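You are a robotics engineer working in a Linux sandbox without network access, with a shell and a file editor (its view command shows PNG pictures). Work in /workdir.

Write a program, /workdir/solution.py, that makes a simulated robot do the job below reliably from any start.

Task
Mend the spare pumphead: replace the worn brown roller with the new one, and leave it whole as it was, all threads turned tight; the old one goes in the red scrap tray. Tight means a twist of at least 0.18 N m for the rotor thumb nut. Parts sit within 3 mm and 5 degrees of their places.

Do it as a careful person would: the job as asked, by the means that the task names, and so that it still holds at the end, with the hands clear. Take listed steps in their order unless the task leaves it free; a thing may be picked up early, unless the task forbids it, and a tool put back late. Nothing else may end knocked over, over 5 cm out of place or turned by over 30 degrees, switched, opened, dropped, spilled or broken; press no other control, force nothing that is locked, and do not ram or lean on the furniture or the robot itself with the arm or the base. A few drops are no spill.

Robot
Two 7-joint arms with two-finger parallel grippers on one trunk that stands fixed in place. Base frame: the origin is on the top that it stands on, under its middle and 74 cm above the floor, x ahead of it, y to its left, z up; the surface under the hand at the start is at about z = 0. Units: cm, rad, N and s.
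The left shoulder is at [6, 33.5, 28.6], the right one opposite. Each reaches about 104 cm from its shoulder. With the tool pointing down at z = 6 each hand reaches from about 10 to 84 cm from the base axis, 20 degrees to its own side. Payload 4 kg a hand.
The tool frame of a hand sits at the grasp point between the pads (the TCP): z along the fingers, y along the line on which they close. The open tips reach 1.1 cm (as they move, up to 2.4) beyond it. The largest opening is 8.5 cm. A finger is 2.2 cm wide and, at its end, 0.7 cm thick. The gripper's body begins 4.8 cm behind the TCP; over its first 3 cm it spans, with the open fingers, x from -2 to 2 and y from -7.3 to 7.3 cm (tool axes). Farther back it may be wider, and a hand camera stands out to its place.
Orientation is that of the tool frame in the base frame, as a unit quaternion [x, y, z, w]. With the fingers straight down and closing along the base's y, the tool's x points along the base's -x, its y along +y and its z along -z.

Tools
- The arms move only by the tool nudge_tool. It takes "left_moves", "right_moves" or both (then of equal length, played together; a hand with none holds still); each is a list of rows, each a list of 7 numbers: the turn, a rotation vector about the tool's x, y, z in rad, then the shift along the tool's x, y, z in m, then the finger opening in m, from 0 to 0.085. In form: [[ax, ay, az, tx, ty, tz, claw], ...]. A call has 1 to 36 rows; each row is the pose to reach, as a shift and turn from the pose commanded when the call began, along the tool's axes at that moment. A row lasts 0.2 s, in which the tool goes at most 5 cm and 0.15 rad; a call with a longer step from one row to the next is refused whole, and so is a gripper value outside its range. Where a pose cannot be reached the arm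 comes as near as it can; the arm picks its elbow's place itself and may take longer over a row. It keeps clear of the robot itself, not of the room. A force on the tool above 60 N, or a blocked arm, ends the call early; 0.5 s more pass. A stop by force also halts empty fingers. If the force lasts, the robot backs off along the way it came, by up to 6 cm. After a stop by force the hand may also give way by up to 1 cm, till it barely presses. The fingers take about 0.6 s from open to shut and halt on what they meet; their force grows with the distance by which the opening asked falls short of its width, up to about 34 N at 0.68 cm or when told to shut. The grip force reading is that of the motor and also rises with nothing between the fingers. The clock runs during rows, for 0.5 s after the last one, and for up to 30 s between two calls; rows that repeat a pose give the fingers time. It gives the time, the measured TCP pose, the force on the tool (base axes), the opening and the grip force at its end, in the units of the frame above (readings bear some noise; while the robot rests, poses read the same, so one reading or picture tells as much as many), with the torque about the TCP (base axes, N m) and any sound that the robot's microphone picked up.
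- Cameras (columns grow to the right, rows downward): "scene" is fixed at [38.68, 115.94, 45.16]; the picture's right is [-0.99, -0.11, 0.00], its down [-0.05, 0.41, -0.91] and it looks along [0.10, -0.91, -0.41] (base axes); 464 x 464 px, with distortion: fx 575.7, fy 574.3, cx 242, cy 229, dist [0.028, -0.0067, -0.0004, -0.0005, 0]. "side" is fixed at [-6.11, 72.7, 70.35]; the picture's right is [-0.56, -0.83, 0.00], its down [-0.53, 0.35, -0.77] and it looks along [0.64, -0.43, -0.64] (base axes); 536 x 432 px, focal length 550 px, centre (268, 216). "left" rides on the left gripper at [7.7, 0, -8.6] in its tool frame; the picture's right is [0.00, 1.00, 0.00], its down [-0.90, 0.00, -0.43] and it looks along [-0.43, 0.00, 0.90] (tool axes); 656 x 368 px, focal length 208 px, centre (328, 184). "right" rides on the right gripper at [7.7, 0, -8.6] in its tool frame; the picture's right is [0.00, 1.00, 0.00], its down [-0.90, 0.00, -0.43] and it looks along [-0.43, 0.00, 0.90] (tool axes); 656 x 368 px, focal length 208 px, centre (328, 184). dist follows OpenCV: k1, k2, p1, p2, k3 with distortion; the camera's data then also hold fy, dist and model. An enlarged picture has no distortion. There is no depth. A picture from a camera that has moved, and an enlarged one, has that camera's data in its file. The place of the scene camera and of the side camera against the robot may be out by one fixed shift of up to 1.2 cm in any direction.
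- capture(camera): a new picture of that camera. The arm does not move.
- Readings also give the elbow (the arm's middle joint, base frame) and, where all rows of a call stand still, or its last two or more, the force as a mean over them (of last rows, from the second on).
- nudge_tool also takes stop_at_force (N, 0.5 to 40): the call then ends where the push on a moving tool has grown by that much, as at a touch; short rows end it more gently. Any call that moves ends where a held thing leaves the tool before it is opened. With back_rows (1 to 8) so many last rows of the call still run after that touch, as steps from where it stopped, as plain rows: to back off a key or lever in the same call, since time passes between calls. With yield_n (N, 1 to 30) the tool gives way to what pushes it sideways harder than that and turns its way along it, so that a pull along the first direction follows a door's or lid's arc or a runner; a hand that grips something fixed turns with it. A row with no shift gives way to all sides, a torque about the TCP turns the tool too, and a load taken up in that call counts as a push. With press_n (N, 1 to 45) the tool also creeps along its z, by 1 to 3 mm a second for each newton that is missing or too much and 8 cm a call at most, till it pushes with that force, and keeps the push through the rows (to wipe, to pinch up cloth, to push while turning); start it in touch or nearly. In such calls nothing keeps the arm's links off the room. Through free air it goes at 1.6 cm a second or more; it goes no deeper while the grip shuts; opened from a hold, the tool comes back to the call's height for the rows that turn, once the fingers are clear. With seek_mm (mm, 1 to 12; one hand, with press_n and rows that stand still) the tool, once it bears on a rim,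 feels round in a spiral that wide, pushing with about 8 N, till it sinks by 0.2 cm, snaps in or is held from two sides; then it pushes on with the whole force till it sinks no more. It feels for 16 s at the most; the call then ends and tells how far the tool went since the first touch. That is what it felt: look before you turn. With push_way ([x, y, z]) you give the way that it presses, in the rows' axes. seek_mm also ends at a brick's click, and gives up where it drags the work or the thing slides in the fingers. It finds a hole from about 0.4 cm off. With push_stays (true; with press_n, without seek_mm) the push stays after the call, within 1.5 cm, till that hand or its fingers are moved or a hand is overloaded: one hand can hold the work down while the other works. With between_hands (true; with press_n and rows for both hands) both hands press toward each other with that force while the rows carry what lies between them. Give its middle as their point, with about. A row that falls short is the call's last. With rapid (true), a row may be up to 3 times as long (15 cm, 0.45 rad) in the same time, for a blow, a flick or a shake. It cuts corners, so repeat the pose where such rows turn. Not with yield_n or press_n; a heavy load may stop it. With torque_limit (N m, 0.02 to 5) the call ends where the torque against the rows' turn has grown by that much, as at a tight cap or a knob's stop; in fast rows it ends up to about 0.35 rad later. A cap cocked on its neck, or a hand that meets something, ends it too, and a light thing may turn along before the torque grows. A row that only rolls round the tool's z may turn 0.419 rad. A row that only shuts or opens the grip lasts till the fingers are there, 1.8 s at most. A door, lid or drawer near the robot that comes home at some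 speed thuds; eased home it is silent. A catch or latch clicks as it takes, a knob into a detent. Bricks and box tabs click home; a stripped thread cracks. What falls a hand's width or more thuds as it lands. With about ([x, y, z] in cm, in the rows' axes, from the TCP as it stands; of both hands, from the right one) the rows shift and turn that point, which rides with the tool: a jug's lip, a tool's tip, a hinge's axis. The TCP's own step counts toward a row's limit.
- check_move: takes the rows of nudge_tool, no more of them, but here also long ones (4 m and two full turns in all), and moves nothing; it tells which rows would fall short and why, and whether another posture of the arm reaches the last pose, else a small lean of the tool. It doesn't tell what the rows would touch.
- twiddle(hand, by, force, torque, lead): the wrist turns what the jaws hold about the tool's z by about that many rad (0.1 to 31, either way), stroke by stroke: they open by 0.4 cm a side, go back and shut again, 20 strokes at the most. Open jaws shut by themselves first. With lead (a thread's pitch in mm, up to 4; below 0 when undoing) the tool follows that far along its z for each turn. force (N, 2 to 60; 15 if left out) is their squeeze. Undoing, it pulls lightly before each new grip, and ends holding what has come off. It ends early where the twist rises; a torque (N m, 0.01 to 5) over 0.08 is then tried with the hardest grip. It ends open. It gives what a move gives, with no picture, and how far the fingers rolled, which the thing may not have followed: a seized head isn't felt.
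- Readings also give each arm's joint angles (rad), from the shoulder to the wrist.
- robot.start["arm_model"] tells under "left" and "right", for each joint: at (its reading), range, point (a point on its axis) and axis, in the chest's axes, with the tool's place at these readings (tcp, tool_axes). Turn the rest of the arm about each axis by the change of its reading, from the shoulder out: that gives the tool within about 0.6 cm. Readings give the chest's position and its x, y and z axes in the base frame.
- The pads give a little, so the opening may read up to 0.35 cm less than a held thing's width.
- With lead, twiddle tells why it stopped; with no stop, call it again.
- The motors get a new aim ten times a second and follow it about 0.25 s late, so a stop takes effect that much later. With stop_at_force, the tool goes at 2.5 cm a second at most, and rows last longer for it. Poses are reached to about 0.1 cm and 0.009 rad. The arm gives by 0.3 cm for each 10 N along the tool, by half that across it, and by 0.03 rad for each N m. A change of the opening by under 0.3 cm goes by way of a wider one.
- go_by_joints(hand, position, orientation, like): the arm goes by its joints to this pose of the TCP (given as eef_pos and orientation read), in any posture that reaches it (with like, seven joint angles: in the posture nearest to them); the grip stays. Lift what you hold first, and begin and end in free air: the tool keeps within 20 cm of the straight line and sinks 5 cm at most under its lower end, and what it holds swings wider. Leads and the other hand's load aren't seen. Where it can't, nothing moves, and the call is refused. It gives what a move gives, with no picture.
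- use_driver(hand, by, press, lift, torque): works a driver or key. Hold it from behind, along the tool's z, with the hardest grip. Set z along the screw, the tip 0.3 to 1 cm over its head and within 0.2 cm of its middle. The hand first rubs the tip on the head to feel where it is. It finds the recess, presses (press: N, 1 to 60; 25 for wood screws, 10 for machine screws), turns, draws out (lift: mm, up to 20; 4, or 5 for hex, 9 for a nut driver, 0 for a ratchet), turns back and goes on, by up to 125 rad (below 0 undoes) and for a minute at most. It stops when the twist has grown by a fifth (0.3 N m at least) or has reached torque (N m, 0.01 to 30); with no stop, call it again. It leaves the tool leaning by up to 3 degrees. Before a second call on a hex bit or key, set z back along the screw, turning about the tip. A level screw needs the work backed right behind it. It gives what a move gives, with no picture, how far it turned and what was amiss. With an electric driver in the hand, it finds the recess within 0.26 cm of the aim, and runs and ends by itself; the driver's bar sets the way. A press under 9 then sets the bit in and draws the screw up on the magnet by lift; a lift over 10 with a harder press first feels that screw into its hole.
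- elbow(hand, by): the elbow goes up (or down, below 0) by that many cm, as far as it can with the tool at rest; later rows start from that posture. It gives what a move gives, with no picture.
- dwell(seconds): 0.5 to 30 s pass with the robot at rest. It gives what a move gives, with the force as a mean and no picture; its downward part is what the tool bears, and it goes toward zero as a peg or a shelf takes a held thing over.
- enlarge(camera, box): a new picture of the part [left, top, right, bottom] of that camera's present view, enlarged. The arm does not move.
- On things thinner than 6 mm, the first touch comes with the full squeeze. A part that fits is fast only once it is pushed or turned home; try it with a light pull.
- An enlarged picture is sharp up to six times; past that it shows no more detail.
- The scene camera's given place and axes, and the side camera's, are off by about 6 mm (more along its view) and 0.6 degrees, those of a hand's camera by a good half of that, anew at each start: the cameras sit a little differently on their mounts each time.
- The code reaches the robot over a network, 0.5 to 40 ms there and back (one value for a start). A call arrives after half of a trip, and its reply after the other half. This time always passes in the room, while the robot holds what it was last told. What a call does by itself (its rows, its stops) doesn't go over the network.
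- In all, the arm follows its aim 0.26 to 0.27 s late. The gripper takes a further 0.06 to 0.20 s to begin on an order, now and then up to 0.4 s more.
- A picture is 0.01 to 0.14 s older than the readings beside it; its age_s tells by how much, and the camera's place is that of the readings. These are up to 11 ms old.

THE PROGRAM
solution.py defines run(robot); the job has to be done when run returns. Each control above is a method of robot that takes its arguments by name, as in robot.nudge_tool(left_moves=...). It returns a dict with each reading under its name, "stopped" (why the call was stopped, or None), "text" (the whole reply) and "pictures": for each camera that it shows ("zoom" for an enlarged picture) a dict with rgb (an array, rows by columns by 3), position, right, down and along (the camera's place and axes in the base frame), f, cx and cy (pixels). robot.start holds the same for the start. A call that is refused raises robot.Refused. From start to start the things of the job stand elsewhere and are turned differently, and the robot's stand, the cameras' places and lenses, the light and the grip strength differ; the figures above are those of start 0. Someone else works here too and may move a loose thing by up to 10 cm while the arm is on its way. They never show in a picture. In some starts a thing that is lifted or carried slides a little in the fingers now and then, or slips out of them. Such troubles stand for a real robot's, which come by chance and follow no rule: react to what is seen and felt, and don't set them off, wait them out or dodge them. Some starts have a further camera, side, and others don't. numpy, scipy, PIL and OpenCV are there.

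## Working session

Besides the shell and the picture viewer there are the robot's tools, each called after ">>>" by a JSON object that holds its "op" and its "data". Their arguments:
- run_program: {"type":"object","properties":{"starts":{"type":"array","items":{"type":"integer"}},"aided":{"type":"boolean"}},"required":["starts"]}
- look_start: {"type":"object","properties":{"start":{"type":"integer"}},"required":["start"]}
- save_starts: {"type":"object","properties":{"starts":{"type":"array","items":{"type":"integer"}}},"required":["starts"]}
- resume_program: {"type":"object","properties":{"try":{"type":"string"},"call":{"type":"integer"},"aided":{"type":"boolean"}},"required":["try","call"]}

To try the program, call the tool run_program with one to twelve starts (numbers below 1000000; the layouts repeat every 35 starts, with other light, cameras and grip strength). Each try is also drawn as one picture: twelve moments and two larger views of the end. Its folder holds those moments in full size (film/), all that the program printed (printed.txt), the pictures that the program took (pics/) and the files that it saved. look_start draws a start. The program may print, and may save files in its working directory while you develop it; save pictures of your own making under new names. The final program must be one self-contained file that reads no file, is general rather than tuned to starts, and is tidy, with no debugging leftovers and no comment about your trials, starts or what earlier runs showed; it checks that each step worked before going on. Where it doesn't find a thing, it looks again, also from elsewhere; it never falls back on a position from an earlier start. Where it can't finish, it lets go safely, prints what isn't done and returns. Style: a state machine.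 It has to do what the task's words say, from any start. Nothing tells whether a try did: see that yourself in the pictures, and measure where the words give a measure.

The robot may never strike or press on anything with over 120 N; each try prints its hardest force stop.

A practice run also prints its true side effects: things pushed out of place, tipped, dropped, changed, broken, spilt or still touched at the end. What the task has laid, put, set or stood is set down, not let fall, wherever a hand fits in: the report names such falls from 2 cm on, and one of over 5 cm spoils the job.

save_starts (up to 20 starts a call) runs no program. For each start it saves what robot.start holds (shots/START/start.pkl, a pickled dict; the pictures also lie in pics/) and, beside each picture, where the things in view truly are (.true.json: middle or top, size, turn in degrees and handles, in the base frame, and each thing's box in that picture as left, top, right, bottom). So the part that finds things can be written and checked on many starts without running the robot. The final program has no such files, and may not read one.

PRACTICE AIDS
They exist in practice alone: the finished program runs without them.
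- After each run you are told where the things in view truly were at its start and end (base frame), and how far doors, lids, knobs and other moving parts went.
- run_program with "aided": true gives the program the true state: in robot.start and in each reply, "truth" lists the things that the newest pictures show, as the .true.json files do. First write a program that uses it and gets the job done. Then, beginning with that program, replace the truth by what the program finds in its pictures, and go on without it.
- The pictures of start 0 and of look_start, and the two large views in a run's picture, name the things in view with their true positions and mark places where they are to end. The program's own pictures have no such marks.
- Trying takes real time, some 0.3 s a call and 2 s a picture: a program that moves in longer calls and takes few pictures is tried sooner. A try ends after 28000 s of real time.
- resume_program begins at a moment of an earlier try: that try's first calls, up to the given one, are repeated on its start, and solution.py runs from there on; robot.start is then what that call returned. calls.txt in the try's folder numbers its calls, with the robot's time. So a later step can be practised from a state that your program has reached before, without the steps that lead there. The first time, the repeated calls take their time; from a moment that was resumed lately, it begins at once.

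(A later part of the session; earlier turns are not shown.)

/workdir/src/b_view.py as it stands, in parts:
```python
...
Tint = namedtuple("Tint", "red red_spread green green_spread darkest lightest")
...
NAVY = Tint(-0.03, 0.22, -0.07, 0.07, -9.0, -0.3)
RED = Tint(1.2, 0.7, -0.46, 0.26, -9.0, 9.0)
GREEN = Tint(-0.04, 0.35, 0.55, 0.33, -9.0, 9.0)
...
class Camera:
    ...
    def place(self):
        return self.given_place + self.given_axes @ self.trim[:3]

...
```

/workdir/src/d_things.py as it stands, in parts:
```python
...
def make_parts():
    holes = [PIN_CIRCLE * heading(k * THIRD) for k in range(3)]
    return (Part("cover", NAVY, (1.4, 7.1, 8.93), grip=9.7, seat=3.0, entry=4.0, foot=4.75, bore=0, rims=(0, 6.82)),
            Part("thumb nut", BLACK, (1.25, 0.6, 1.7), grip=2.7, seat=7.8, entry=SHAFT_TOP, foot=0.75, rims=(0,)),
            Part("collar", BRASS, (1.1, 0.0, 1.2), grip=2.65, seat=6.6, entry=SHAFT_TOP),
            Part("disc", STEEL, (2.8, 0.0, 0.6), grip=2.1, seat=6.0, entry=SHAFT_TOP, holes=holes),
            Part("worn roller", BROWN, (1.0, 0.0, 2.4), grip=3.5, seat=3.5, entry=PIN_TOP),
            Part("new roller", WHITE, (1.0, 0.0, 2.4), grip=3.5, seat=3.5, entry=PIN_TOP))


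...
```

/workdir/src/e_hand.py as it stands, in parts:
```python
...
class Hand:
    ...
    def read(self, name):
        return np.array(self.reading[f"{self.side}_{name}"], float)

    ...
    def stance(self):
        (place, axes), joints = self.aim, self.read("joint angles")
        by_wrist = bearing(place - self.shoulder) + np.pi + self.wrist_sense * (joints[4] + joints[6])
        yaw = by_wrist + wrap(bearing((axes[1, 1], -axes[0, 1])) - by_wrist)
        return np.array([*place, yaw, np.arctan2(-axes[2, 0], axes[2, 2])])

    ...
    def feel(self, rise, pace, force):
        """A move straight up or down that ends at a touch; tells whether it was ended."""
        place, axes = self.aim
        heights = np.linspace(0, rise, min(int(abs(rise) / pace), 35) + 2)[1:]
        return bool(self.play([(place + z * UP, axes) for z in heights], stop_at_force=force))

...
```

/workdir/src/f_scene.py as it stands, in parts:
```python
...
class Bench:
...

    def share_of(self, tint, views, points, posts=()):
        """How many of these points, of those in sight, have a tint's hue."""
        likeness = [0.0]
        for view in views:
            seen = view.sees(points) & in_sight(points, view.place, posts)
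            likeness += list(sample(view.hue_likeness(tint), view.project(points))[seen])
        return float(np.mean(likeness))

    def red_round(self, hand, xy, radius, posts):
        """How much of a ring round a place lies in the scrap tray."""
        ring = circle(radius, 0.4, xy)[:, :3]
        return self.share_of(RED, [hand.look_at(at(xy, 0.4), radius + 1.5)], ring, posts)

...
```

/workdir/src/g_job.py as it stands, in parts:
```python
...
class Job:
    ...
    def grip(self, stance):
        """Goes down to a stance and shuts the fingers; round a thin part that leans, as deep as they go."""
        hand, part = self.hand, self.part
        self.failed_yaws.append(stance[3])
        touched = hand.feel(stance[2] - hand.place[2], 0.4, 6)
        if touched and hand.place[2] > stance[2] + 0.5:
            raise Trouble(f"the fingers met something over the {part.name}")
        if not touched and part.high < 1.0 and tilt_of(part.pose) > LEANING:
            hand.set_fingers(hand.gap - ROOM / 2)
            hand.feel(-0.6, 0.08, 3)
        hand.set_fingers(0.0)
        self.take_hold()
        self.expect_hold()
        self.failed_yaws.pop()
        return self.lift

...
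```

```bash
cd /workdir; python - <<'EOF'
def sub(path, a, b):
    s = open(path).read()
    assert s.count(a) == 1, (path, a, s.count(a))
    open(path, 'w').write(s.replace(a, b))
B, H, J, S, D = 'src/b_view.py', 'src/e_hand.py', 'src/g_job.py', 'src/f_scene.py', 'src/d_things.py'
sub(B, 'RED = Tint(1.2, 0.7, -0.46, 0.26, -9.0, 9.0)', 'RED = Tint(1.15, 0.8, -0.44, 0.3, -9.0, 9.0)')
sub(S, '''    def share_of(self, tint, views, points, posts=()):
        """How many of these points, of those in sight, have a tint's hue."""
''', '''    def share_of(self, tint, views, points, posts=(), enough=1.0):
        """How many of these points, of those in sight, have enough of a tint's hue."""
''')
sub(S, '''        return float(np.mean(likeness))
''', '''        return float(np.minimum(np.array(likeness) / enough, 1).mean())
''')
sub(S, '''radius + 1.5)], ring, posts)''', '''radius + 1.5)], ring, posts, enough=0.3)''')
sub(D, 'grip=2.1, seat=6.0', 'grip=2.0, seat=6.0')
sub(J, '''        touched = hand.feel(stance[2] - hand.place[2], 0.4, 6)
''', '''        touched = hand.feel(stance[2] - hand.place[2], 0.4, 6)
        if not touched and hand.place[2] > stance[2] + 0.07:
            touched = hand.feel(stance[2] - hand.place[2], 0.1, 6)
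''')
EOF
cat > t38.py <<'EOF'
# margins of the checks on the normal path: best judge score per look, by state and part
import os,sys,re,collections,numpy as np
S=collections.defaultdict(list)
for run in [r for r in sorted(os.listdir('runs')) if r[:3] in sys.argv[1:]]:
    best={}; trouble=False
    for l in open(f'runs/{run}/notes.txt'):
        w=l.split()
        if len(w)<4 or not w[0].isdigit(): continue
        if w[2]=='==':
            state=w[3]
            if state in('recover','hunt'): trouble=True
            if state=='reach_mounted' and False: trouble=False
        if w[2]=='judge' and not trouble:
            name=l[l.index('judge')+6:l.index('[')].strip(); k=(state,name,int(w[0])); best[k]=max(best.get(k,0),float(w[-1]))
        if w[2]=='red' and not trouble: S[(state,'red')].append((float(w[3]),run,int(w[0])))
    for (st,nm,n),s in best.items(): S[(st,nm)].append((s,run,n))
for k in sorted(S):
    v=sorted(S[k]); print(f'{k[0]:14s}{k[1]:12s}',len(v),'median',v[len(v)//2][0],' '.join(f'{s}:{r[1:3]}_{r[9:]}:{n}' for s,r,n in v[:5]))
EOF
python t38.py 017 018 019 021 022 023
```

```text
bring         collar       22 median 0.99 0.97:22_81:184 0.98:17_48:184 0.98:23_89:186 0.98:23_95:183 0.99:17_37:204
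bring         cover        17 median 0.81 0.65:17_40:245 0.73:17_58:265 0.75:17_40:265 0.75:17_47:229 0.76:17_46:233
bring         disc         24 median 0.96 0.94:17_40:164 0.94:18_53:162 0.94:19_66:167 0.94:22_81:163 0.94:23_88:162
bring         new roller   25 median 0.97 0.89:18_39:142 0.93:19_66:145 0.93:22_74:147 0.93:23_89:139 0.95:18_41:161
bring         thumb nut    18 median 0.96 0.87:17_46:204 0.87:17_48:205 0.88:17_47:198 0.93:18_39:215 0.93:18_41:234
calibrate     new roller   94 median 0.97 0.04:19_68:32 0.05:23_96:29 0.1:19_61:28 0.1:19_65:32 0.11:19_65:31
found         red          30 median 0.95 0.84:17_58:124 0.93:18_52:126 0.95:17_36:128 0.95:17_37:129 0.95:17_40:128
inspect       collar       44 median 0.97 0.91:17_46:86 0.93:19_68:104 0.93:22_81:86 0.94:17_37:92 0.94:23_90:89
inspect       cover        62 median 0.91 0.49:17_35:44 0.57:17_42:45 0.63:17_45:44 0.74:17_37:50 0.78:17_40:44
inspect       disc         34 median 0.97 0.92:17_48:103 0.92:19_62:105 0.93:18_52:105 0.94:17_46:104 0.94:23_90:108
inspect       new roller   5 median 0.99 0.95:17_58:146 0.97:23_90:148 0.99:17_36:147 0.99:17_37:147 0.99:18_41:146
inspect       thumb nut    49 median 0.88 0.73:23_90:73 0.76:19_68:87 0.78:17_46:69 0.79:21_74:70 0.8:23_96:73
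inspect       worn roller  30 median 0.98 0.92:19_68:140 0.93:18_39:127 0.93:23_96:128 0.94:21_74:127 0.95:17_38:123
push_home     collar       22 median 0.9 0.81:17_48:192 0.84:22_81:193 0.86:17_38:187 0.86:23_88:192 0.86:23_95:192
push_home     cover        16 median 0.82 0.72:17_58:272 0.73:17_38:236 0.73:17_40:273 0.77:17_46:241 0.79:17_48:244
push_home     disc         24 median 0.91 0.84:22_81:171 0.85:23_90:195 0.88:17_46:168 0.88:18_41:194 0.88:19_66:176
push_home     new roller   25 median 0.9 0.75:17_58:172 0.88:17_38:146 0.89:17_46:146 0.89:22_84:144 0.89:23_89:146
reach_loose   collar       48 median 0.97 0.86:17_58:199 0.88:18_39:178 0.88:22_81:174 0.92:22_74:183 0.92:23_90:198
reach_loose   cover        38 median 0.88 0.81:17_40:236 0.81:17_40:257 0.82:17_36:256 0.83:17_36:260 0.83:17_38:221
reach_loose   disc         50 median 0.96 0.87:18_39:154 0.92:17_58:175 0.93:18_39:157 0.93:23_95:150 0.94:17_46:149
reach_loose   new roller   69 median 0.98 0:17_43:129 0.02:19_68:148 0.65:23_96:132 0.91:23_89:127 0.94:17_58:155
reach_loose   thumb nut    44 median 0.88 0.03:17_37:218 0.09:23_97:201 0.78:22_81:196 0.79:23_89:197 0.8:22_74:206
reach_mounted disc         44 median 0.92 0.83:23_93:97 0.88:21_64:91 0.89:17_38:90 0.9:17_37:96 0.9:18_41:92
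scrap         red          31 median 0.95 0.74:23_93:127 0.91:17_58:118 0.92:18_52:120 0.94:17_43:117 0.94:18_41:122
tighten       thumb nut    18 median 0.89 0.8:17_47:216 0.83:23_90:249 0.84:23_89:224 0.85:17_36:253 0.87:23_91:216
```

```bash
cd /workdir && ls && cat mk.sh && wc -l src/*.py && ls runs | tail -5
```

```text
__pycache__
base_dev.py
dev.py
lib_dev.py
mk.sh
mont.py
old
pics
runs
sheet.py
shots
solution.py
src
start0
t1.py
t10.py
t11.py
t12.py
t13.py
t14.py
t15.py
t16.py
t17.py
t18.py
t19.py
t2.py
t20.py
t21.py
t22.py
t23.py
t24.py
t25.py
t26.py
t27.py
t28.py
t29.py
t3.py
t30.py
t31.py
t32.py
t33.py
t34.py
t35.py
t36.py
t37.py
t38.py
t4.py
t5.py
t6.py
t7.py
t8.py
t9.py
topdown.py
view
#!/bin/bash
# mk.sh dev [drill chance] [seed] [nutless] | final
cd /workdir
if [ "$1" = final ]; then cat src/[a-h]_*.py > solution.py; else cat src/[a-h]_*.py src/z_dev.py | sed "s/__DRILL__/${2:-0}/; s/__SEED__/${3:-0}/; s/__NUTLESS__/${4:-0}/" > solution.py; fi
python -m py_compile solution.py && wc -l solution.py; python -m pyflakes solution.py 2>/dev/null
  122 src/a_geom.py
  119 src/b_view.py
  143 src/c_fit.py
  162 src/d_things.py
  244 src/e_hand.py
  218 src/f_scene.py
  648 src/g_job.py
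   99 src/z_dev.py
 1755 total
023_start94
023_start95
023_start96
023_start97
023_start98
```

```bash
cd /workdir && cat src/a_geom.py src/b_view.py src/c_fit.py
```

```text
"""Replaces the worn roller of the spare pumphead.

Lengths are in cm and angles in rad, in the base frame unless said otherwise.
A pose is [x, y, z, tilt about x, tilt about y, yaw] of the middle of a thing's foot.
A stance is [x, y, z, yaw, pitch] of a hand. The hand's frame sits at the TCP, with z toward
the wrist, y along the closing line and the camera on the side of -x.
"""
from collections import namedtuple
from contextlib import suppress
from functools import cached_property, partial

import cv2
import numpy as np
from scipy.optimize import least_squares
from scipy.spatial.transform import Rotation


class Trouble(Exception):
    """Something did not go as it should; the step may be tried again."""


def first_found(results):
    return next((result for result in results if result is not None), None)


# ---------------------------------------------------------------- geometry

UP = np.array([0.0, 0.0, 1.0])
TOOL_AXES = np.diag([-1.0, 1.0, -1.0])      # the tool's axes in the hand's frame

# An upright prism that takes up room: round unless it has few sides, and hollow if it has a bore.
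Post = namedtuple("Post", "x y radius low high sides yaw bore", defaults=(360, 0.0, -np.inf))


def wrap(angle, period=2 * np.pi):
    return (angle + period / 2) % period - period / 2


def heading(angle):
    return np.array([np.cos(angle), np.sin(angle)])


def bearing(v):
    return float(np.arctan2(v[1], v[0]))


def at(xy, z):
    return np.array([xy[0], xy[1], z], float)


def apart(a, b):
    return float(np.hypot(a[0] - b[0], a[1] - b[1]))


def turn(rotvec):
    return Rotation.from_rotvec(rotvec).as_matrix()


def rotvec_of(axes):
    return Rotation.from_matrix(axes).as_rotvec()


def pose_at(xy, z=0.0, yaw=0.0):
    return np.array([xy[0], xy[1], z, 0.0, 0.0, yaw])


def axes_of(pose):
    return turn([pose[3], pose[4], 0.0]) @ turn(pose[5] * UP)


def pose_from(place, axes):
    x, y, z = axes[:, 2]
    tilt = np.arctan2(np.hypot(x, y), z) * heading(bearing((-y, x)))
    return np.array([*place, *tilt, bearing((turn([*tilt, 0.0]).T @ axes)[:, 0])])


def tilt_of(pose):
    return float(np.hypot(pose[3], pose[4]))


def placed(points, pose):
    return points @ axes_of(pose).T + pose[:3]


def hand_axes(yaw, pitch):
    return turn(yaw * UP) @ turn([0.0, pitch, 0.0])


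def tip_reach(opening):
    """How far the finger tips stand beyond the TCP at an opening."""
    return np.sqrt(5.715 ** 2 - (opening / 2 - 0.55) ** 2) - 3.255


def outside(points, post):
    """How far points lie outside a post, seen from above."""
    dx, dy = points[..., 0] - post.x, points[..., 1] - post.y
    radius = np.hypot(dx, dy)
    if post.sides < 12:
        radius = radius * np.cos(wrap(np.arctan2(dy, dx) - post.yaw, 2 * np.pi / post.sides))
    return np.maximum(radius - post.radius, post.bore - radius)


def rise_over(points, posts, margin=0.0):
    """How far a set of points has to rise to be clear of the table and of the posts under it."""
    ground = np.zeros(points.shape[:-1])
    for post in posts:
        ground = np.maximum(ground, post.high * (outside(points, post) < margin))
    return (ground - points[..., 2]).max(-1)


def in_sight(points, eye, posts):
    """Which points none of the posts hides from the eye."""
    seen = np.ones(points.shape[:-1], bool)
    ray = eye - points + 1e-9
    for post in posts:
        ends = [np.clip((z - points[..., 2]) / ray[..., 2], 0, 1) for z in (post.low, post.high)]
        off = points[..., :2] - (post.x, post.y)
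        nearest = np.clip(-(off * ray[..., :2]).sum(-1) / (ray[..., :2] ** 2).sum(-1), *ends)
        seen &= (ends[1] <= ends[0]) | (outside(points + nearest[..., None] * ray, post) > 0)
    return seen


# ---------------------------------------------------------------- pictures

# Colours are told against the table's, as logarithms, so that the light and the camera's cast drop out.
Tint = namedtuple("Tint", "red red_spread green green_spread darkest lightest")
TABLE = Tint(0.0, 0.13, 0.0, 0.06, -0.5, 9.0)
WHITE = Tint(0.29, 0.15, -0.01, 0.07, -0.15, 9.0)
STEEL = Tint(0.26, 0.18, 0.0, 0.08, -0.7, 9.0)
BLACK = Tint(0.28, 0.3, -0.01, 0.12, -9.0, -0.45)
BRASS = Tint(1.35, 0.8, 0.29, 0.22, -9.0, 9.0)
BROWN = Tint(0.94, 0.42, -0.03, 0.15, -9.0, 9.0)
NAVY = Tint(-0.03, 0.22, -0.07, 0.07, -9.0, -0.3)
RED = Tint(1.15, 0.8, -0.44, 0.3, -9.0, 9.0)
GREEN = Tint(-0.04, 0.35, 0.55, 0.33, -9.0, 9.0)


def sample(image, pixels):
    grid = np.clip(pixels, -1e4, 1e4).astype(np.float32)
    grid = grid.reshape(-1, grid.shape[-2], 2)
    values = cv2.remap(image, grid, None, cv2.INTER_LINEAR, borderMode=cv2.BORDER_REPLICATE)
    return values.reshape(pixels.shape[:-1] + image.shape[2:])


class Camera:
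    """A hand camera's place, axes and lens; the trim corrects how it sits on its mount."""

    def __init__(self, picture):
        u, _, vt = np.linalg.svd(np.array([picture[k] for k in ("right", "down", "along")], float).T)
        self.given_place, self.given_axes = np.array(picture["position"], float), u @ vt
        self.focal = float(picture["f"])
        self.middle = np.array([picture["cx"], picture["cy"]], float) - 0.5
        self.size = np.array(np.shape(picture["rgb"])[1::-1])
        self.trim = np.zeros(6)

    @property
    def place(self):
        return self.given_place + self.given_axes @ self.trim[:3]

    def refer_to(self, place, axes):
        """From now on the camera is told in this frame."""
        self.given_place, self.given_axes = (self.given_place - place) @ axes, axes.T @ self.given_axes

    def local(self, points):
        return (points - self.place) @ (self.given_axes @ turn(self.trim[3:]))

    def project(self, points):
        local = self.local(points)
        return self.middle + self.focal * local[..., :2] / np.maximum(local[..., 2:], 1e-3)

    def scale(self, point):
        """Pixels per cm at a point."""
        return self.focal / max(self.local(point)[2], 1.0)


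class View(Camera):
    """A picture by a hand camera, with the hand as it stood."""

    def __init__(self, picture, hand):
        super().__init__(picture)
        self.level = np.log(np.asarray(picture["rgb"], np.float32) + 12)
        self.trim, self.cast = hand.trim, hand.cast
        self.hand_axes, self.opening = hand.axes, hand.opening
        self.hand_place = self.given_place - hand.axes @ np.mean(hand.mounts, 0)
        self.slopes = {}

    def ride_with_hand(self):
        self.refer_to(self.hand_place, self.hand_axes)
        self.hand_place, self.hand_axes = np.zeros(3), np.eye(3)
        return self

    def sees(self, points, margin=0.0):
        """Which points lie in the picture and are not behind the hand itself, nor within a margin round it."""
        pixel = self.project(points)
        seen = ((pixel > 3) & (pixel < self.size - 4)).all(-1)
        eye, local = ((p - self.hand_place) @ self.hand_axes for p in (self.place, points))
        eye[1], local[..., 1] = 0.0, np.abs(local[..., 1])
        ray = local - eye + 1e-9
        tip, half = tip_reach(self.opening), self.opening / 2
        for low, high in (([-1.3, half + 0.03, -tip - 0.2], [1.3, half + 1.5, 4.0]),
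                          ([-2.2, half - 0.1, 3.4 - tip], [2.2, 7.8, 9.0]),
                          ([-2.5, -1.0, 4.4], [2.5, 5.0, 12.0])):
            a, b = (low - eye - margin) / ray, (high - eye + margin) / ray
            enter, leave = np.minimum(a, b).max(-1), np.maximum(a, b).min(-1)
            seen &= ~((enter < leave) & (enter < 1) & (leave > 0))
        return seen

    @cached_property
    def hues(self):
        """Red against blue, and green against both."""
        r, g, b = cv2.split(cv2.GaussianBlur(self.level, (0, 0), 0.8))
        return np.dstack([r - b, g - (r + b) / 2])

    @cached_property
    def brightness(self):
        """Brightness against that of the table nearby."""
        level = cv2.GaussianBlur(self.level.mean(2), (0, 0), 0.8)
        weight = self.hue_likeness(TABLE) * np.exp(2 * (level - level.max())) + 1e-6
        total, count = (cv2.blur(cv2.blur(image, (121, 121)), (121, 121)) for image in (weight * level, weight))
        return level - total / count

    def hue_likeness(self, tint):
        off = (self.hues - self.cast - (tint.red, tint.green)) / (tint.red_spread, tint.green_spread)
        return np.exp(-(off ** 2).sum(2) ** 2).astype(np.float32)

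    def likeness(self, tint):
        """How well each pixel has a tint, from 0 to 1."""
        within = np.minimum(self.brightness - tint.darkest, tint.lightest - self.brightness)
        return self.hue_likeness(tint) * np.clip(0.5 + 5 * within, 0, 1)

    def edge_strength(self, pixels, normals, blur):
        """The contrast of an edge with these normals at these pixels."""
        if blur not in self.slopes:
            level = cv2.GaussianBlur(self.level, (0, 0), blur)
            self.slopes[blur] = [cv2.Sobel(level, cv2.CV_32F, dx, 1 - dx, scale=(blur + 0.5) / 8) for dx in (1, 0)]
        gx, gy = (sample(slope, pixels) for slope in self.slopes[blur])
        nx, ny = normals[..., :1], normals[..., 1:]
        across, along = (np.linalg.norm(slope, axis=-1) for slope in (gx * nx + gy * ny, gy * nx - gx * ny))
        return np.maximum(across - 1.5 * along, 0)


# ---------------------------------------------------------------- outlines and their fit
# An outline is a function that gives, for an eye in the thing's own frame, rows of [point, tangent].

def circle(radius, z, centre=(0.0, 0.0), count=36):
    a = (np.arange(count) + 0.5) * 2 * np.pi / count
    c, s, zero = np.cos(a), np.sin(a), np.zeros(count)
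    return np.column_stack([centre[0] + radius * c, centre[1] + radius * s, zero + z, -s, c, zero])


def polygon(apothem, z, sides, count):
    rows = []
    for k in range(sides):
        out, along = heading(2 * np.pi * k / sides), heading(2 * np.pi * k / sides + np.pi / 2)
        for t in np.linspace(-0.85, 0.85, count) * apothem * np.tan(np.pi / sides):
            rows.append([*(apothem * out + t * along), z, *along, 0.0])
    return np.array(rows)


def contour(rim, low, high, eye):
    """Of an upright prism with this rim, the parts of its upper and lower edge that bound it."""
    facing = (eye[0] - rim[:, 0]) * rim[:, 4] - (eye[1] - rim[:, 1]) * rim[:, 3] > 0
    return np.vstack([rim[facing != (eye[2] > high)] + [0, 0, high, 0, 0, 0],
                      rim[facing == (eye[2] > low)] + [0, 0, low, 0, 0, 0]])


def drum(radius, low, high, eye):
    """The contour of an upright cylinder with eased edges."""
    rows = [contour(circle(radius - 0.04, 0.0), low + 0.03, high - 0.03, eye)]
    distance = np.hypot(eye[0], eye[1])
    if distance > 1.5 * radius:
        for side in (-1, 1):
            flank = radius * heading(bearing(eye) + side * np.arccos(radius / distance))
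            rows += [[*flank, z, 0, 0, 1] for z in np.arange(low + 0.2, high - 0.1, 0.3)]
    return np.vstack(rows)


def visible_outline(view, outline, pose, posts):
    """The outline's points that show in a view, in the thing's frame, and their normals in the picture."""
    axes = axes_of(pose)
    rows = outline((view.place - pose[:3]) @ axes)
    points = placed(rows[:, :3], pose)
    seen = view.sees(points) & in_sight(points, view.place, posts)
    tangents = (view.project(points + 0.01 * rows[:, 3:] @ axes.T) - view.project(points))[seen]
    tangents /= np.linalg.norm(tangents, axis=1, keepdims=True) + 1e-12
    return rows[seen, :3], tangents[:, ::-1] * (1, -1)


def support(strength):
    return strength ** 2 / (strength ** 2 + 0.025 ** 2)


def level_shifts(reach, step):
    ticks = np.arange(-np.ceil(reach / step), np.ceil(reach / step) + 1) * step
    return np.array([(x, y, 0.0) for x in ticks for y in ticks])


def search(views, outline, poses, reach, posts=(), rise=None):
    """Of these poses, each shifted level within a reach, the one whose outline lies best on the edges.

    With rise, a function of a pose and its shifts, each trial is also set to the height that it tells."""
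    scale = views[0].scale(poses[0][:3])
    step = max(reach / 14, (4.5 if rise else 1.5) / scale)
    blur = round(np.clip(0.6 * step * scale, 1, 4))
    level = level_shifts(reach, step)
    best, best_score = poses[0], 0.0
    for pose in poses:
        shifts = level + rise(pose, level)[:, None] * UP if rise else level
        scores = np.zeros(len(shifts))
        for view in views:
            points, normals = visible_outline(view, outline, pose, posts)
            if len(points) >= 12:
                pixels = view.project(placed(points, pose) + shifts[:, None])
                scores += support(view.edge_strength(pixels, normals, blur) / 2).mean(1)
        if scores.max() > best_score:
            best, best_score = pose + [*shifts[scores.argmax()], 0, 0, 0], scores.max()
    return best


def nearest_edges(view, pixels, normals, width):
    """Along each normal, the offset of the likeliest edge and the support that it gives."""
    offsets = np.arange(-np.ceil(width) - 1, np.ceil(width) + 1.1, 0.5)
    strength = view.edge_strength(pixels[:, None] + offsets[:, None] * normals[:, None], normals[:, None], 1)
    left, mid, right = strength[:, :-2], strength[:, 1:-1], strength[:, 2:]
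    worth = ((mid >= left) & (mid > right)) * np.sqrt(mid) * np.exp(-(offsets[1:-1] / width) ** 2)
    pick = (np.arange(len(pixels)), worth.argmax(1))
    between = (left - right)[pick] / np.minimum(2 * (left - 2 * mid + right)[pick], -1e-9)
    return offsets[1:-1][pick[1]] + 0.5 * np.clip(between, -1, 1), support(mid[pick]) * (worth[pick] > 0)


def edge_misses(view, outline, pose, free, posts, reach):
    """A row for each visible point: how far its edge is off, the edge's support, and how the free parts
    of the pose move the point. Lengths are in units of the width of the strip that is searched."""
    points, normals = visible_outline(view, outline, pose, posts)
    if len(points) < 12:
        return np.zeros((0, 2 + len(free)))
    pixels, width = view.project(placed(points, pose)), max(reach * view.scale(pose[:3]), 2.0)
    gap, weight = nearest_edges(view, pixels, normals, width)
    slopes = [((view.project(placed(points, pose + 1e-3 * np.eye(6)[k])) - pixels) * normals).sum(1) for k in free]
    return np.column_stack([gap / width, weight, *(1e3 * slope / width for slope in slopes)])


def fit(views, outline, pose, spread, posts=(), slack=0.2):
    """Pulls an outline onto the edges; spread tells how far each part of the pose may be off (0: not at all).

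    Gives the pose and the share of the outline that lies on edges."""
    free = np.flatnonzero(spread)
    stiffness = 0.4 / np.array(spread, float)[free] ** 2
    first, pose, share = pose, pose.copy(), 0.0
    for reach in np.append(np.geomspace(slack, 0.08, 4), 0.08):
        rows = np.vstack([edge_misses(view, outline, pose, free, posts, reach) for view in views])
        if len(rows) == 0:
            return pose, 0.0
        gap, weight, slope = rows[:, 0], rows[:, 1], rows[:, 2:]
        step = np.zeros(len(free))
        for _ in range(5):
            trust = weight / (1 + (2.5 * (gap - slope @ step)) ** 2) ** 2
            step = np.linalg.solve(slope.T * trust @ slope + np.diag(stiffness),
                                   slope.T @ (trust * gap) + stiffness * (first - pose)[free])
        pose[free] += step
        share = float(np.mean(weight * (np.abs(gap - slope @ step) < 0.7)))
    return pose, share


def fit_mount(views, outline, poses):
    """From the pose that one standing thing seems to have in each view: its true pose and the camera's trim.

    The views are left with that trim."""
    points = [visible_outline(view, outline, pose, ())[0] for view, pose in zip(views, poses)]
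    marks = [view.project(placed(p, pose)) for view, p, pose in zip(views, points, poses)]

    def misses(values):
        rows = [values[3:] / [0.25, 0.25, 0.6, 0.005, 0.005, 0.005]]
        for view, p, mark in zip(views, points, marks):
            view.trim = values[3:]
            rows.append(0.2 * (view.project(placed(p, pose_at(values, 0.0, values[2]))) - mark).ravel())
        return np.concatenate(rows)

    values = least_squares(misses, [*poses[0][[0, 1, 5]], *np.zeros(6)], loss="soft_l1", x_scale="jac").x
    for view in views:
        view.trim = values[3:]
    return pose_at(values, 0.0, values[2]), values[3:]
```

```bash
cd /workdir && cat src/d_things.py src/e_hand.py
```

```text
# ---------------------------------------------------------------- the things

PIN_CIRCLE, PIN_TOP, SHAFT_TOP = 2.1, 6.5, 8.5
THIRD = 2 * np.pi / 3


class Part:
    """A turned part of the pumphead: its shape, how it is gripped and mounted, and where it is."""

    def __init__(self, name, tint, drum, grip, seat, entry, foot=None, bore=0.35, holes=(), rims=()):
        self.name, self.tint = name, tint
        self.radius, self.low, self.high = drum     # the drum that the fingers take
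        self.foot = foot or self.radius             # its radius below the drum
        self.girth = max(self.foot, self.radius)
        self.even = self.low == 0                   # both its ends are alike
        self.bore, self.holes, self.rims = bore, holes, rims
        self.grip = grip            # the TCP's height over its foot
        self.seat = seat            # its foot's height when mounted
        self.entry = entry          # its foot's height where it meets what it is mounted on
        self.pose = None
        self.mounted = False
        self.home = None            # its pose on the pumphead, in the pumphead's frame

    def outline(self, eye, holes=False):
        rows = [drum(self.radius, self.low, self.high, eye)]
        if self.bore and not 0 < eye[2] < self.high:
            centres = [(0.0, 0.0), *(self.holes if holes else ())]
            rows += [circle(self.bore, self.high * (eye[2] > 0), centre, 14) for centre in centres]
        body = [Post(0, 0, self.radius + 0.1, self.low, self.high), Post(0, 0, self.foot - 0.1, 0.1, self.low - 0.4)]
        for rim in (circle(self.foot - 0.05, z, count=20) for z in self.rims):
            rows.append(rim[in_sight(rim[:, :3], eye, body)])
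        return np.vstack(rows)

    def outline_with_holes(self, eye):
        return self.outline(eye, holes=True)

    def shell(self, inset=0.0):
        """Points on its surface."""
        rings = [(self.foot, z) for z in np.linspace(0, self.low, int(self.low / 2.5) + 2)]
        rings += [(self.radius, (self.low + self.high) / 2), (self.radius, self.high)]
        rings += [(self.radius / 2, 0.0)] * (self.radius > 2)
        return np.vstack([circle(radius - inset, z, count=int(4 * radius) + 6)[:, :3] for radius, z in rings])

    def middle(self, pose):
        """The middle of the drum."""
        return placed((self.low + self.high) / 2 * UP, pose)

    def tipped(self, pose, rotvec):
        """A pose turned about the middle of the drum."""
        turned = pose_from(pose[:3], turn(rotvec) @ axes_of(pose))
        return turned + [*(self.middle(pose) - self.middle(turned)), 0, 0, 0]

    def width(self, axis):
        """Its width between the fingers, with its axis as given in the hand's frame."""
        return self.high if abs(axis[1]) > 0.7 else 2 * self.radius

    def posts(self, pose):
        if tilt_of(pose) > 0.3:
            points = placed(self.shell(), pose)
            return [Post(*points.mean(0)[:2], np.hypot(self.girth, self.high / 2), 0, points[:, 2].max())]
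        x, y, z = pose[:3]
        return [Post(x, y, self.foot, z, z + self.low), Post(x, y, self.radius, z + self.low, z + self.high)]


def make_parts():
    holes = [PIN_CIRCLE * heading(k * THIRD) for k in range(3)]
    return (Part("cover", NAVY, (1.4, 7.1, 8.93), grip=9.7, seat=3.0, entry=4.0, foot=4.75, bore=0, rims=(0, 6.82)),
            Part("thumb nut", BLACK, (1.25, 0.6, 1.7), grip=2.7, seat=7.8, entry=SHAFT_TOP, foot=0.75, rims=(0,)),
            Part("collar", BRASS, (1.1, 0.0, 1.2), grip=2.65, seat=6.6, entry=SHAFT_TOP),
            Part("disc", STEEL, (2.8, 0.0, 0.6), grip=2.0, seat=6.0, entry=SHAFT_TOP, holes=holes),
            Part("worn roller", BROWN, (1.0, 0.0, 2.4), grip=3.5, seat=3.5, entry=PIN_TOP),
            Part("new roller", WHITE, (1.0, 0.0, 2.4), grip=3.5, seat=3.5, entry=PIN_TOP))


def body_outline(eye):
    """The pumphead's square plate and eight-sided body."""
    rows = np.vstack([polygon(6.4, 1.0, 4, 16), contour(polygon(5.24, 0.0, 8, 7), 1.0, 2.95, eye)])
    return rows[in_sight(rows[:, :3], eye, [Post(0, 0, 5.1, 1.0, 2.9), Post(0, 0, 3.1, 3.0, 6.6)])]


def whole_outline(eye):
    """The same with the disc and the cover's knob."""
    rows = np.vstack([body_outline(eye), circle(2.8, 6.53)])
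    return np.vstack([rows[in_sight(rows[:, :3], eye, [Post(0, 0, 1.5, 7.0, 12.1)])], drum(1.4, 10.05, 12.0, eye)])


# ---------------------------------------------------------------- the table

class Chart:
    """The table from above: how far it goes and where it is bare."""

    CELL = 0.5

    def __init__(self):
        self.grid = np.dstack(np.meshgrid(np.arange(-15, 95, self.CELL), np.arange(-95, 95, self.CELL), indexing="ij"))
        self.bare = np.zeros(self.grid.shape[:2], bool)
        self.top = np.zeros(self.grid.shape[:2], bool)

    def distances(self, xy):
        return np.linalg.norm(self.grid - np.asarray(xy)[:2], axis=2)

    def laid_out(self, view, image, z, posts=()):
        """A picture laid on the level z, and where it shows something other than the hand and the posts."""
        eye, points = view.place, np.dstack([self.grid, np.full(self.top.shape, float(z))])
        seen = view.sees(points, 0.25) & (self.distances(eye) < 2.2 * (eye[2] - z))
        seen[seen] = in_sight(eye + (points[seen] - eye) * eye[2] / (eye[2] - z), eye, posts)
        return sample(image, view.project(points)), seen

    def cast_of(self, view):
        """The table's hue in a view: the commonest one in front of the robot."""
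        hues, seen = self.laid_out(view, view.hues, 0.0)
        hues = hues[seen & (self.distances((20, 0)) < 35)]
        if len(hues) < 400:
            raise Trouble("the table is not in view")
        trials = hues[::len(hues) // 200]
        near = [(np.abs(hues - trial) < (0.05, 0.025)).all(1) for trial in trials]
        return hues[max(near, key=np.sum)].mean(0)

    def add(self, view, posts=(), renew=False):
        like, seen = self.laid_out(view, view.likeness(TABLE), 0.0, posts)
        self.bare = np.where(seen, like > 0.5, self.bare) if renew else self.bare | (seen & (like > 0.5))
        solid = cv2.morphologyEx((self.bare | self.top).astype(np.uint8), cv2.MORPH_OPEN, np.ones((7, 7), np.uint8))
        patches = cv2.findContours(solid, cv2.RETR_EXTERNAL, cv2.CHAIN_APPROX_SIMPLE)[0]
        if patches:
            hull = cv2.convexHull(max(patches, key=cv2.contourArea))
            self.top = cv2.fillConvexPoly(np.zeros_like(solid), hull, 1) > 0

    def within(self, inner, outer):
        size = int(outer / self.CELL)
        radii = np.hypot(*np.mgrid[-size:size + 1, -size:size + 1]) * self.CELL
        return ((radii >= inner) & (radii <= outer)).astype(np.float32)

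    def sightings(self, view, image, radius, z, posts=(), count=3):
        """The likeliest places on the table of a patch of this radius in a likeness picture."""
        like, seen = self.laid_out(view, image, z, posts)
        like, seen = like * seen, seen.astype(np.float32)
        core, ring = self.within(0, 0.85 * radius), self.within(1.6 * radius + 0.5, 1.6 * radius + 2.5)
        score = cv2.filter2D(like, -1, core / core.sum())
        score -= cv2.filter2D(like, -1, ring) / (cv2.filter2D(seen, -1, ring) + 1)
        score *= np.minimum(self.room(self.top) / 3, 1)
        places = []
        while len(places) < count and score.max() > 0.2:
            place = self.cheapest(-score)
            score[self.distances(place) < 2 * radius + 1] = 0
            for _ in range(3):
                weight = like * (self.distances(place) < 1.6 * radius + 0.5) + 1e-12
                place = np.tensordot(weight, self.grid, 2) / weight.sum()
            places.append(place)
        return places

    def room(self, mask):
        """Each cell's distance from the edge of a mask."""
        return cv2.distanceTransform(mask.astype(np.uint8), cv2.DIST_L2, 5) * self.CELL

    def cheapest(self, cost):
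        return self.grid[np.unravel_index(cost.argmin(), cost.shape)]

    def inland(self, xy):
        """The nearest place at which a hand stays over the table, and so clear of what stands round it."""
        return self.cheapest(self.distances(xy) + 5 * np.maximum(12 - self.room(self.top), 0))


# ---------------------------------------------------------------- the hands

TRAVEL = 16.0       # the TCP's height on the way, with nothing in the fingers
MAX_TWIST = 2.45    # how far the wrist is turned either way from its middle
ROOM = 1.6          # how much wider than a part the fingers open


def raised(stance, by):
    return stance + [0, 0, by, 0, 0]


def hand_balls(opening):
    """The hand as balls [x, y, z, radius] in its own frame: fingers, links, body, camera, wrist."""
    half, tip = opening / 2, tip_reach(opening)
    side = np.array([[-0.6, half + 0.4, 0.5 - tip, 0.5], [0.6, half + 0.4, 0.5 - tip, 0.5],
                     [0, half + 0.6, 2.2 - tip, 1.0], [0, half + 1.5, 5.2 - tip, 1.9],
                     [0, 5.4, 7.5, 2.0], [-6, 2.5, 16, 2.5]])
    return np.vstack([side, side * [1, -1, 1, 1], [-8.3, 0, 10.1, 2.3], [3.7, 0, 10.5, 2.3],
                      [[0, 0, z, 4.6] for z in (11, 18, 25, 32)]])


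def lowest(stance, balls, posts, margin=0.0):
    """The least height of a stance at which these balls stay over the table and the posts."""
    undersides = stance[:3] + balls[:, :3] @ hand_axes(*stance[3:]).T - balls[:, 3:] * UP
    return stance[2] + rise_over(undersides, posts, margin + balls[:, 3])


def crowding(stance, balls, posts):
    """A cost that grows as these balls come near the posts."""
    centres = stance[:3] + balls[:, :3] @ hand_axes(*stance[3:]).T
    gaps = np.array([np.hypot(np.maximum(outside(centres, post), 0), np.maximum(centres[:, 2] - post.high, 0))
                     for post in posts]) - balls[:, 3]
    return float((np.maximum(2 - gaps.min(1), 0) ** 2).sum())


class Hand:
    """One arm with its gripper and camera."""

    def __init__(self, robot, side):
        self.robot, self.side, self.reading = robot, side, robot.start
        model = robot.start["arm_model"][side]
        self.shoulder = at(model["point"][0], model["point"][1][2]) + robot.start["chest position"]
        self.wrist_sense = -np.sign(np.dot(model["axis"][6], model["tool_axes"][2]))
        self.aim = self.place, self.axes    # the pose that the arm is believed to be told
        self.gap = 8.5                      # the opening that the fingers are told
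        self.sounds = ""
        self.camera = Camera(robot.start["pictures"][side])
        self.camera.refer_to(self.place, self.axes)
        self.mounts = [self.camera.given_place]     # the camera's place on the hand, as each picture gives it
        self.trim, self.cast, self.calibrated = np.zeros(6), None, False
        _, azimuth, _, twist, _ = self.polar(self.stance)
        self.lookout = self.from_polar([30.0, azimuth, 51.0, np.clip(twist, -2.6, 2.6), 0.0])
        self.porch = self.from_polar([32.0, azimuth, 46.0, 0.0, 0.0])       # on the way to the rest
        self.rest = self.from_polar([58.0, azimuth, 85.0, 0.0, 1.4])        # over the other arm's way

    def read(self, name):
        return np.array(self.reading[f"{self.side}_{name}"], float)

    @property
    def place(self):
        return self.read("eef_pos")

    @property
    def axes(self):
        return Rotation.from_quat(self.read("orientation")).as_matrix() @ TOOL_AXES

    @property
    def opening(self):
        return float(self.read("gripper_width"))

    @property
    def stance(self):
        (place, axes), joints = self.aim, self.read("joint angles")
        by_wrist = bearing(place - self.shoulder) + np.pi + self.wrist_sense * (joints[4] + joints[6])
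        yaw = by_wrist + wrap(bearing((axes[1, 1], -axes[0, 1])) - by_wrist)
        return np.array([*place, yaw, np.arctan2(-axes[2, 0], axes[2, 2])])

    @property
    def twist(self):
        return self.polar(self.stance)[3]

    @property
    def parked(self):
        return self.place[2] > self.lookout[2] + 5

    # Ways are laid out as [radius, azimuth, z, twist, pitch] round the shoulder,
    # so that they keep their distance from it and the wrist stays within its range.

    def polar(self, stance):
        azimuth = bearing(stance[:3] - self.shoulder)
        return np.array([apart(stance, self.shoulder), azimuth, stance[2], stance[3] - azimuth - np.pi, stance[4]])

    def from_polar(self, polar):
        radius, azimuth, z, twist, pitch = polar
        return np.array([*(self.shoulder[:2] + radius * heading(azimuth)), z, twist + azimuth + np.pi, pitch])

    def unwound(self, stance):
        """The same stance with the wrist turned least."""
        twist = self.polar(stance)[3]
        return stance + [0, 0, 0, wrap(twist) - twist, 0]

    def over(self, xy, z, twist=None):
        """An upright stance as near over a place as the arm easily gets."""
        twist = np.clip(self.twist, -2.0, 2.0) if twist is None else twist
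        offset = np.asarray(xy)[:2] - self.shoulder[:2]
        return self.from_polar([np.clip(np.linalg.norm(offset), 23, 62), bearing(offset), z, twist, 0.0])

    def spans(self, stance):
        """Whether the wrist's distance from the shoulder and its twist are within the arm's range."""
        wrist = stance[:3] + 31 * hand_axes(*stance[3:])[:, 2]
        return 24.0 < np.linalg.norm(wrist - self.shoulder) < 71.5 and abs(self.polar(stance)[3]) <= MAX_TWIST + 0.01

    def way(self, stances, pace, turn_pace=0.13):
        """The stances, a row apart, that lead from the present one through these."""
        corners, way = [self.polar(stance) for stance in (self.stance, *stances)], []
        for a, b in zip(corners, corners[1:]):
            d = b - a
            length, angle = np.linalg.norm([d[0], d[1] * max(a[0], b[0]), d[2]]), np.hypot(d[1] + d[3], d[4])
            shares = np.linspace(0, 1, int(max(length / pace, angle / turn_pace)) + 2)[1:]
            way += [self.from_polar(a + share * d) for share in shares]
        return way

    def poses(self, stances, pace, turn_pace=0.13):
        return [(stance[:3], hand_axes(*stance[3:])) for stance in self.way(stances, pace, turn_pace)]

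    def corners_to(self, stance):
        """The corners of a way that crosses over all things and ends over a stance."""
        here, there = self.stance, raised(stance, max(TRAVEL - stance[2], 0))
        if self.parked:
            return [self.porch, there]
        return [raised(here, TRAVEL - here[2]), there] if here[2] < TRAVEL - 1 else [there]

    def rows(self, poses):
        place, tool = self.aim[0], self.aim[1] @ TOOL_AXES
        rows, last = [], np.zeros(3)
        for there, axes in poses:
            short = rotvec_of(tool.T @ axes @ TOOL_AXES)
            long = short * (1 - 2 * np.pi / (np.linalg.norm(short) + 1e-9))
            last = long if np.linalg.norm(long - last) < np.linalg.norm(short - last) - 1 else short
            rows.append([*last.tolist(), *((there - place) @ tool / 100).tolist(), self.gap / 100])
        return {f"{self.side}_moves": rows}

    def can_reach(self, stance):
        poses = self.poses(self.corners_to(stance) + [stance], 14.0, 0.45)
        return "short" not in self.robot.check_move(**self.rows(poses[-36:]))["text"]

    def take_reading(self, reading):
        self.reading = reading
        self.aim = self.place, self.axes
        self.sounds += f" {reading.get('heard', '')}"
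        return reading["stopped"]

    def play(self, poses, **options):
        """Runs rows through these poses; gives why the call was stopped, if it was."""
        stopped = self.take_reading(self.robot.nudge_tool(**self.rows(poses), **options))
        if not stopped and "press_n" not in options and np.linalg.norm(self.place - poses[-1][0]) < 1.0:
            self.aim = poses[-1]
        return stopped

    def go(self, *stances, pace=3.5):
        """A move through free air. Half of what it misses by is taken as a bias and made up for in the next.

        A hand that leans to a side swings the elbow out, so such a move is made in short stretches."""
        poses = self.poses(stances, pace)
        lean = max(abs(pitch * np.sin(twist)) for *_, twist, pitch in map(self.polar, self.way(stances, pace)))
        stretch = 3 if lean > 0.25 else 22
        for first in range(0, len(poses), stretch):
            if first:
                self.raise_elbow()
            place, axes = poses[first:first + stretch][-1]
            stopped = self.play(poses[first:first + stretch])
            miss, turned = self.place - place, rotvec_of(self.axes @ axes.T)
            if stopped or np.linalg.norm(miss) > 1.0 or np.linalg.norm(turned) > 0.08:
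                self.aim = self.place, self.axes
                raise Trouble(f"the {self.side} hand did not get to its place ({stopped or 'it fell short'})")
        self.aim = place + 0.5 * miss, turn(0.4 * turned) @ axes

    def travel(self, stance):
        self.go(*self.corners_to(stance))
        self.raise_elbow()

    def raise_elbow(self):
        """Brings the elbow back up if it has swung out to a side."""
        out, elbow = heading(bearing(self.place - self.shoulder)), self.read("elbow") - self.shoulder
        if abs(out[0] * elbow[1] - out[1] * elbow[0]) > 15:
            self.take_reading(self.robot.elbow(hand=self.side, by=15))

    def straighten(self):
        """Unfolds the wrist if it has bent over to its other side, where it has little range."""
        if self.parked or self.read("joint angles")[5] > 0:
            return
        self.feel(max(TRAVEL + 5 - self.place[2], 0.5), 0.5, 20)
        stance = self.over(self.place, TRAVEL + 10, 0.0)
        orientation = Rotation.from_matrix(hand_axes(*stance[3:]) @ TOOL_AXES).as_quat()
        self.take_reading(self.robot.go_by_joints(
            hand=self.side, position=stance[:3].tolist(), orientation=orientation.tolist(),
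            like=[bearing(stance[:3] - self.shoulder), 0.4, 0.0, 1.7, 0.0, 1.0, 0.0]))

    def settle(self, stance):
        for _ in range(3):
            self.go(stance, pace=1.5)
            if np.linalg.norm(self.place - stance[:3]) < 0.1:
                return

    def feel(self, rise, pace, force):
        """A move straight up or down that ends at a touch; tells whether it was ended."""
        place, axes = self.aim
        heights = np.linspace(0, rise, min(int(abs(rise) / pace), 35) + 2)[1:]
        return bool(self.play([(place + z * UP, axes) for z in heights], stop_at_force=force))

    def seek(self, width_mm, force):
        """Presses down and feels round for the hole."""
        down = -UP @ self.aim[1] @ TOOL_AXES
        self.play([self.aim] * 4, press_n=force, seek_mm=width_mm, push_way=down.tolist())

    def set_fingers(self, gap):
        self.gap = min(gap, 8.5)
        self.play([self.aim] * 2)

    def twiddle(self, **options):
        stopped = self.take_reading(self.robot.twiddle(hand=self.side, **options))
        self.gap = 0.0 if self.read("gripper_force") > 5 else self.opening
        return stopped or ""

    def park(self):
        if not self.parked:
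            self.go(*self.corners_to(self.porch), self.rest)

    def view_of(self, picture):
        self.mounts.append((picture["position"] - self.place) @ self.axes)
        return View(picture, self)

    def look(self):
        return self.view_of(self.robot.capture(camera=self.side)["pictures"][self.side])

    def look_at(self, point, half):
        """An enlarged picture of what lies within half of a point."""
        local, size = (point - self.place) @ self.axes, self.camera.size
        reach = np.clip(half * self.camera.scale(local), 30, size[1] / 2)
        middle = np.clip(self.camera.project(local), reach, size - reach)
        box = [int(v) for v in (*(middle - reach), *(middle + reach))]
        return self.view_of(self.robot.enlarge(camera=self.side, box=box)["pictures"]["zoom"])
```

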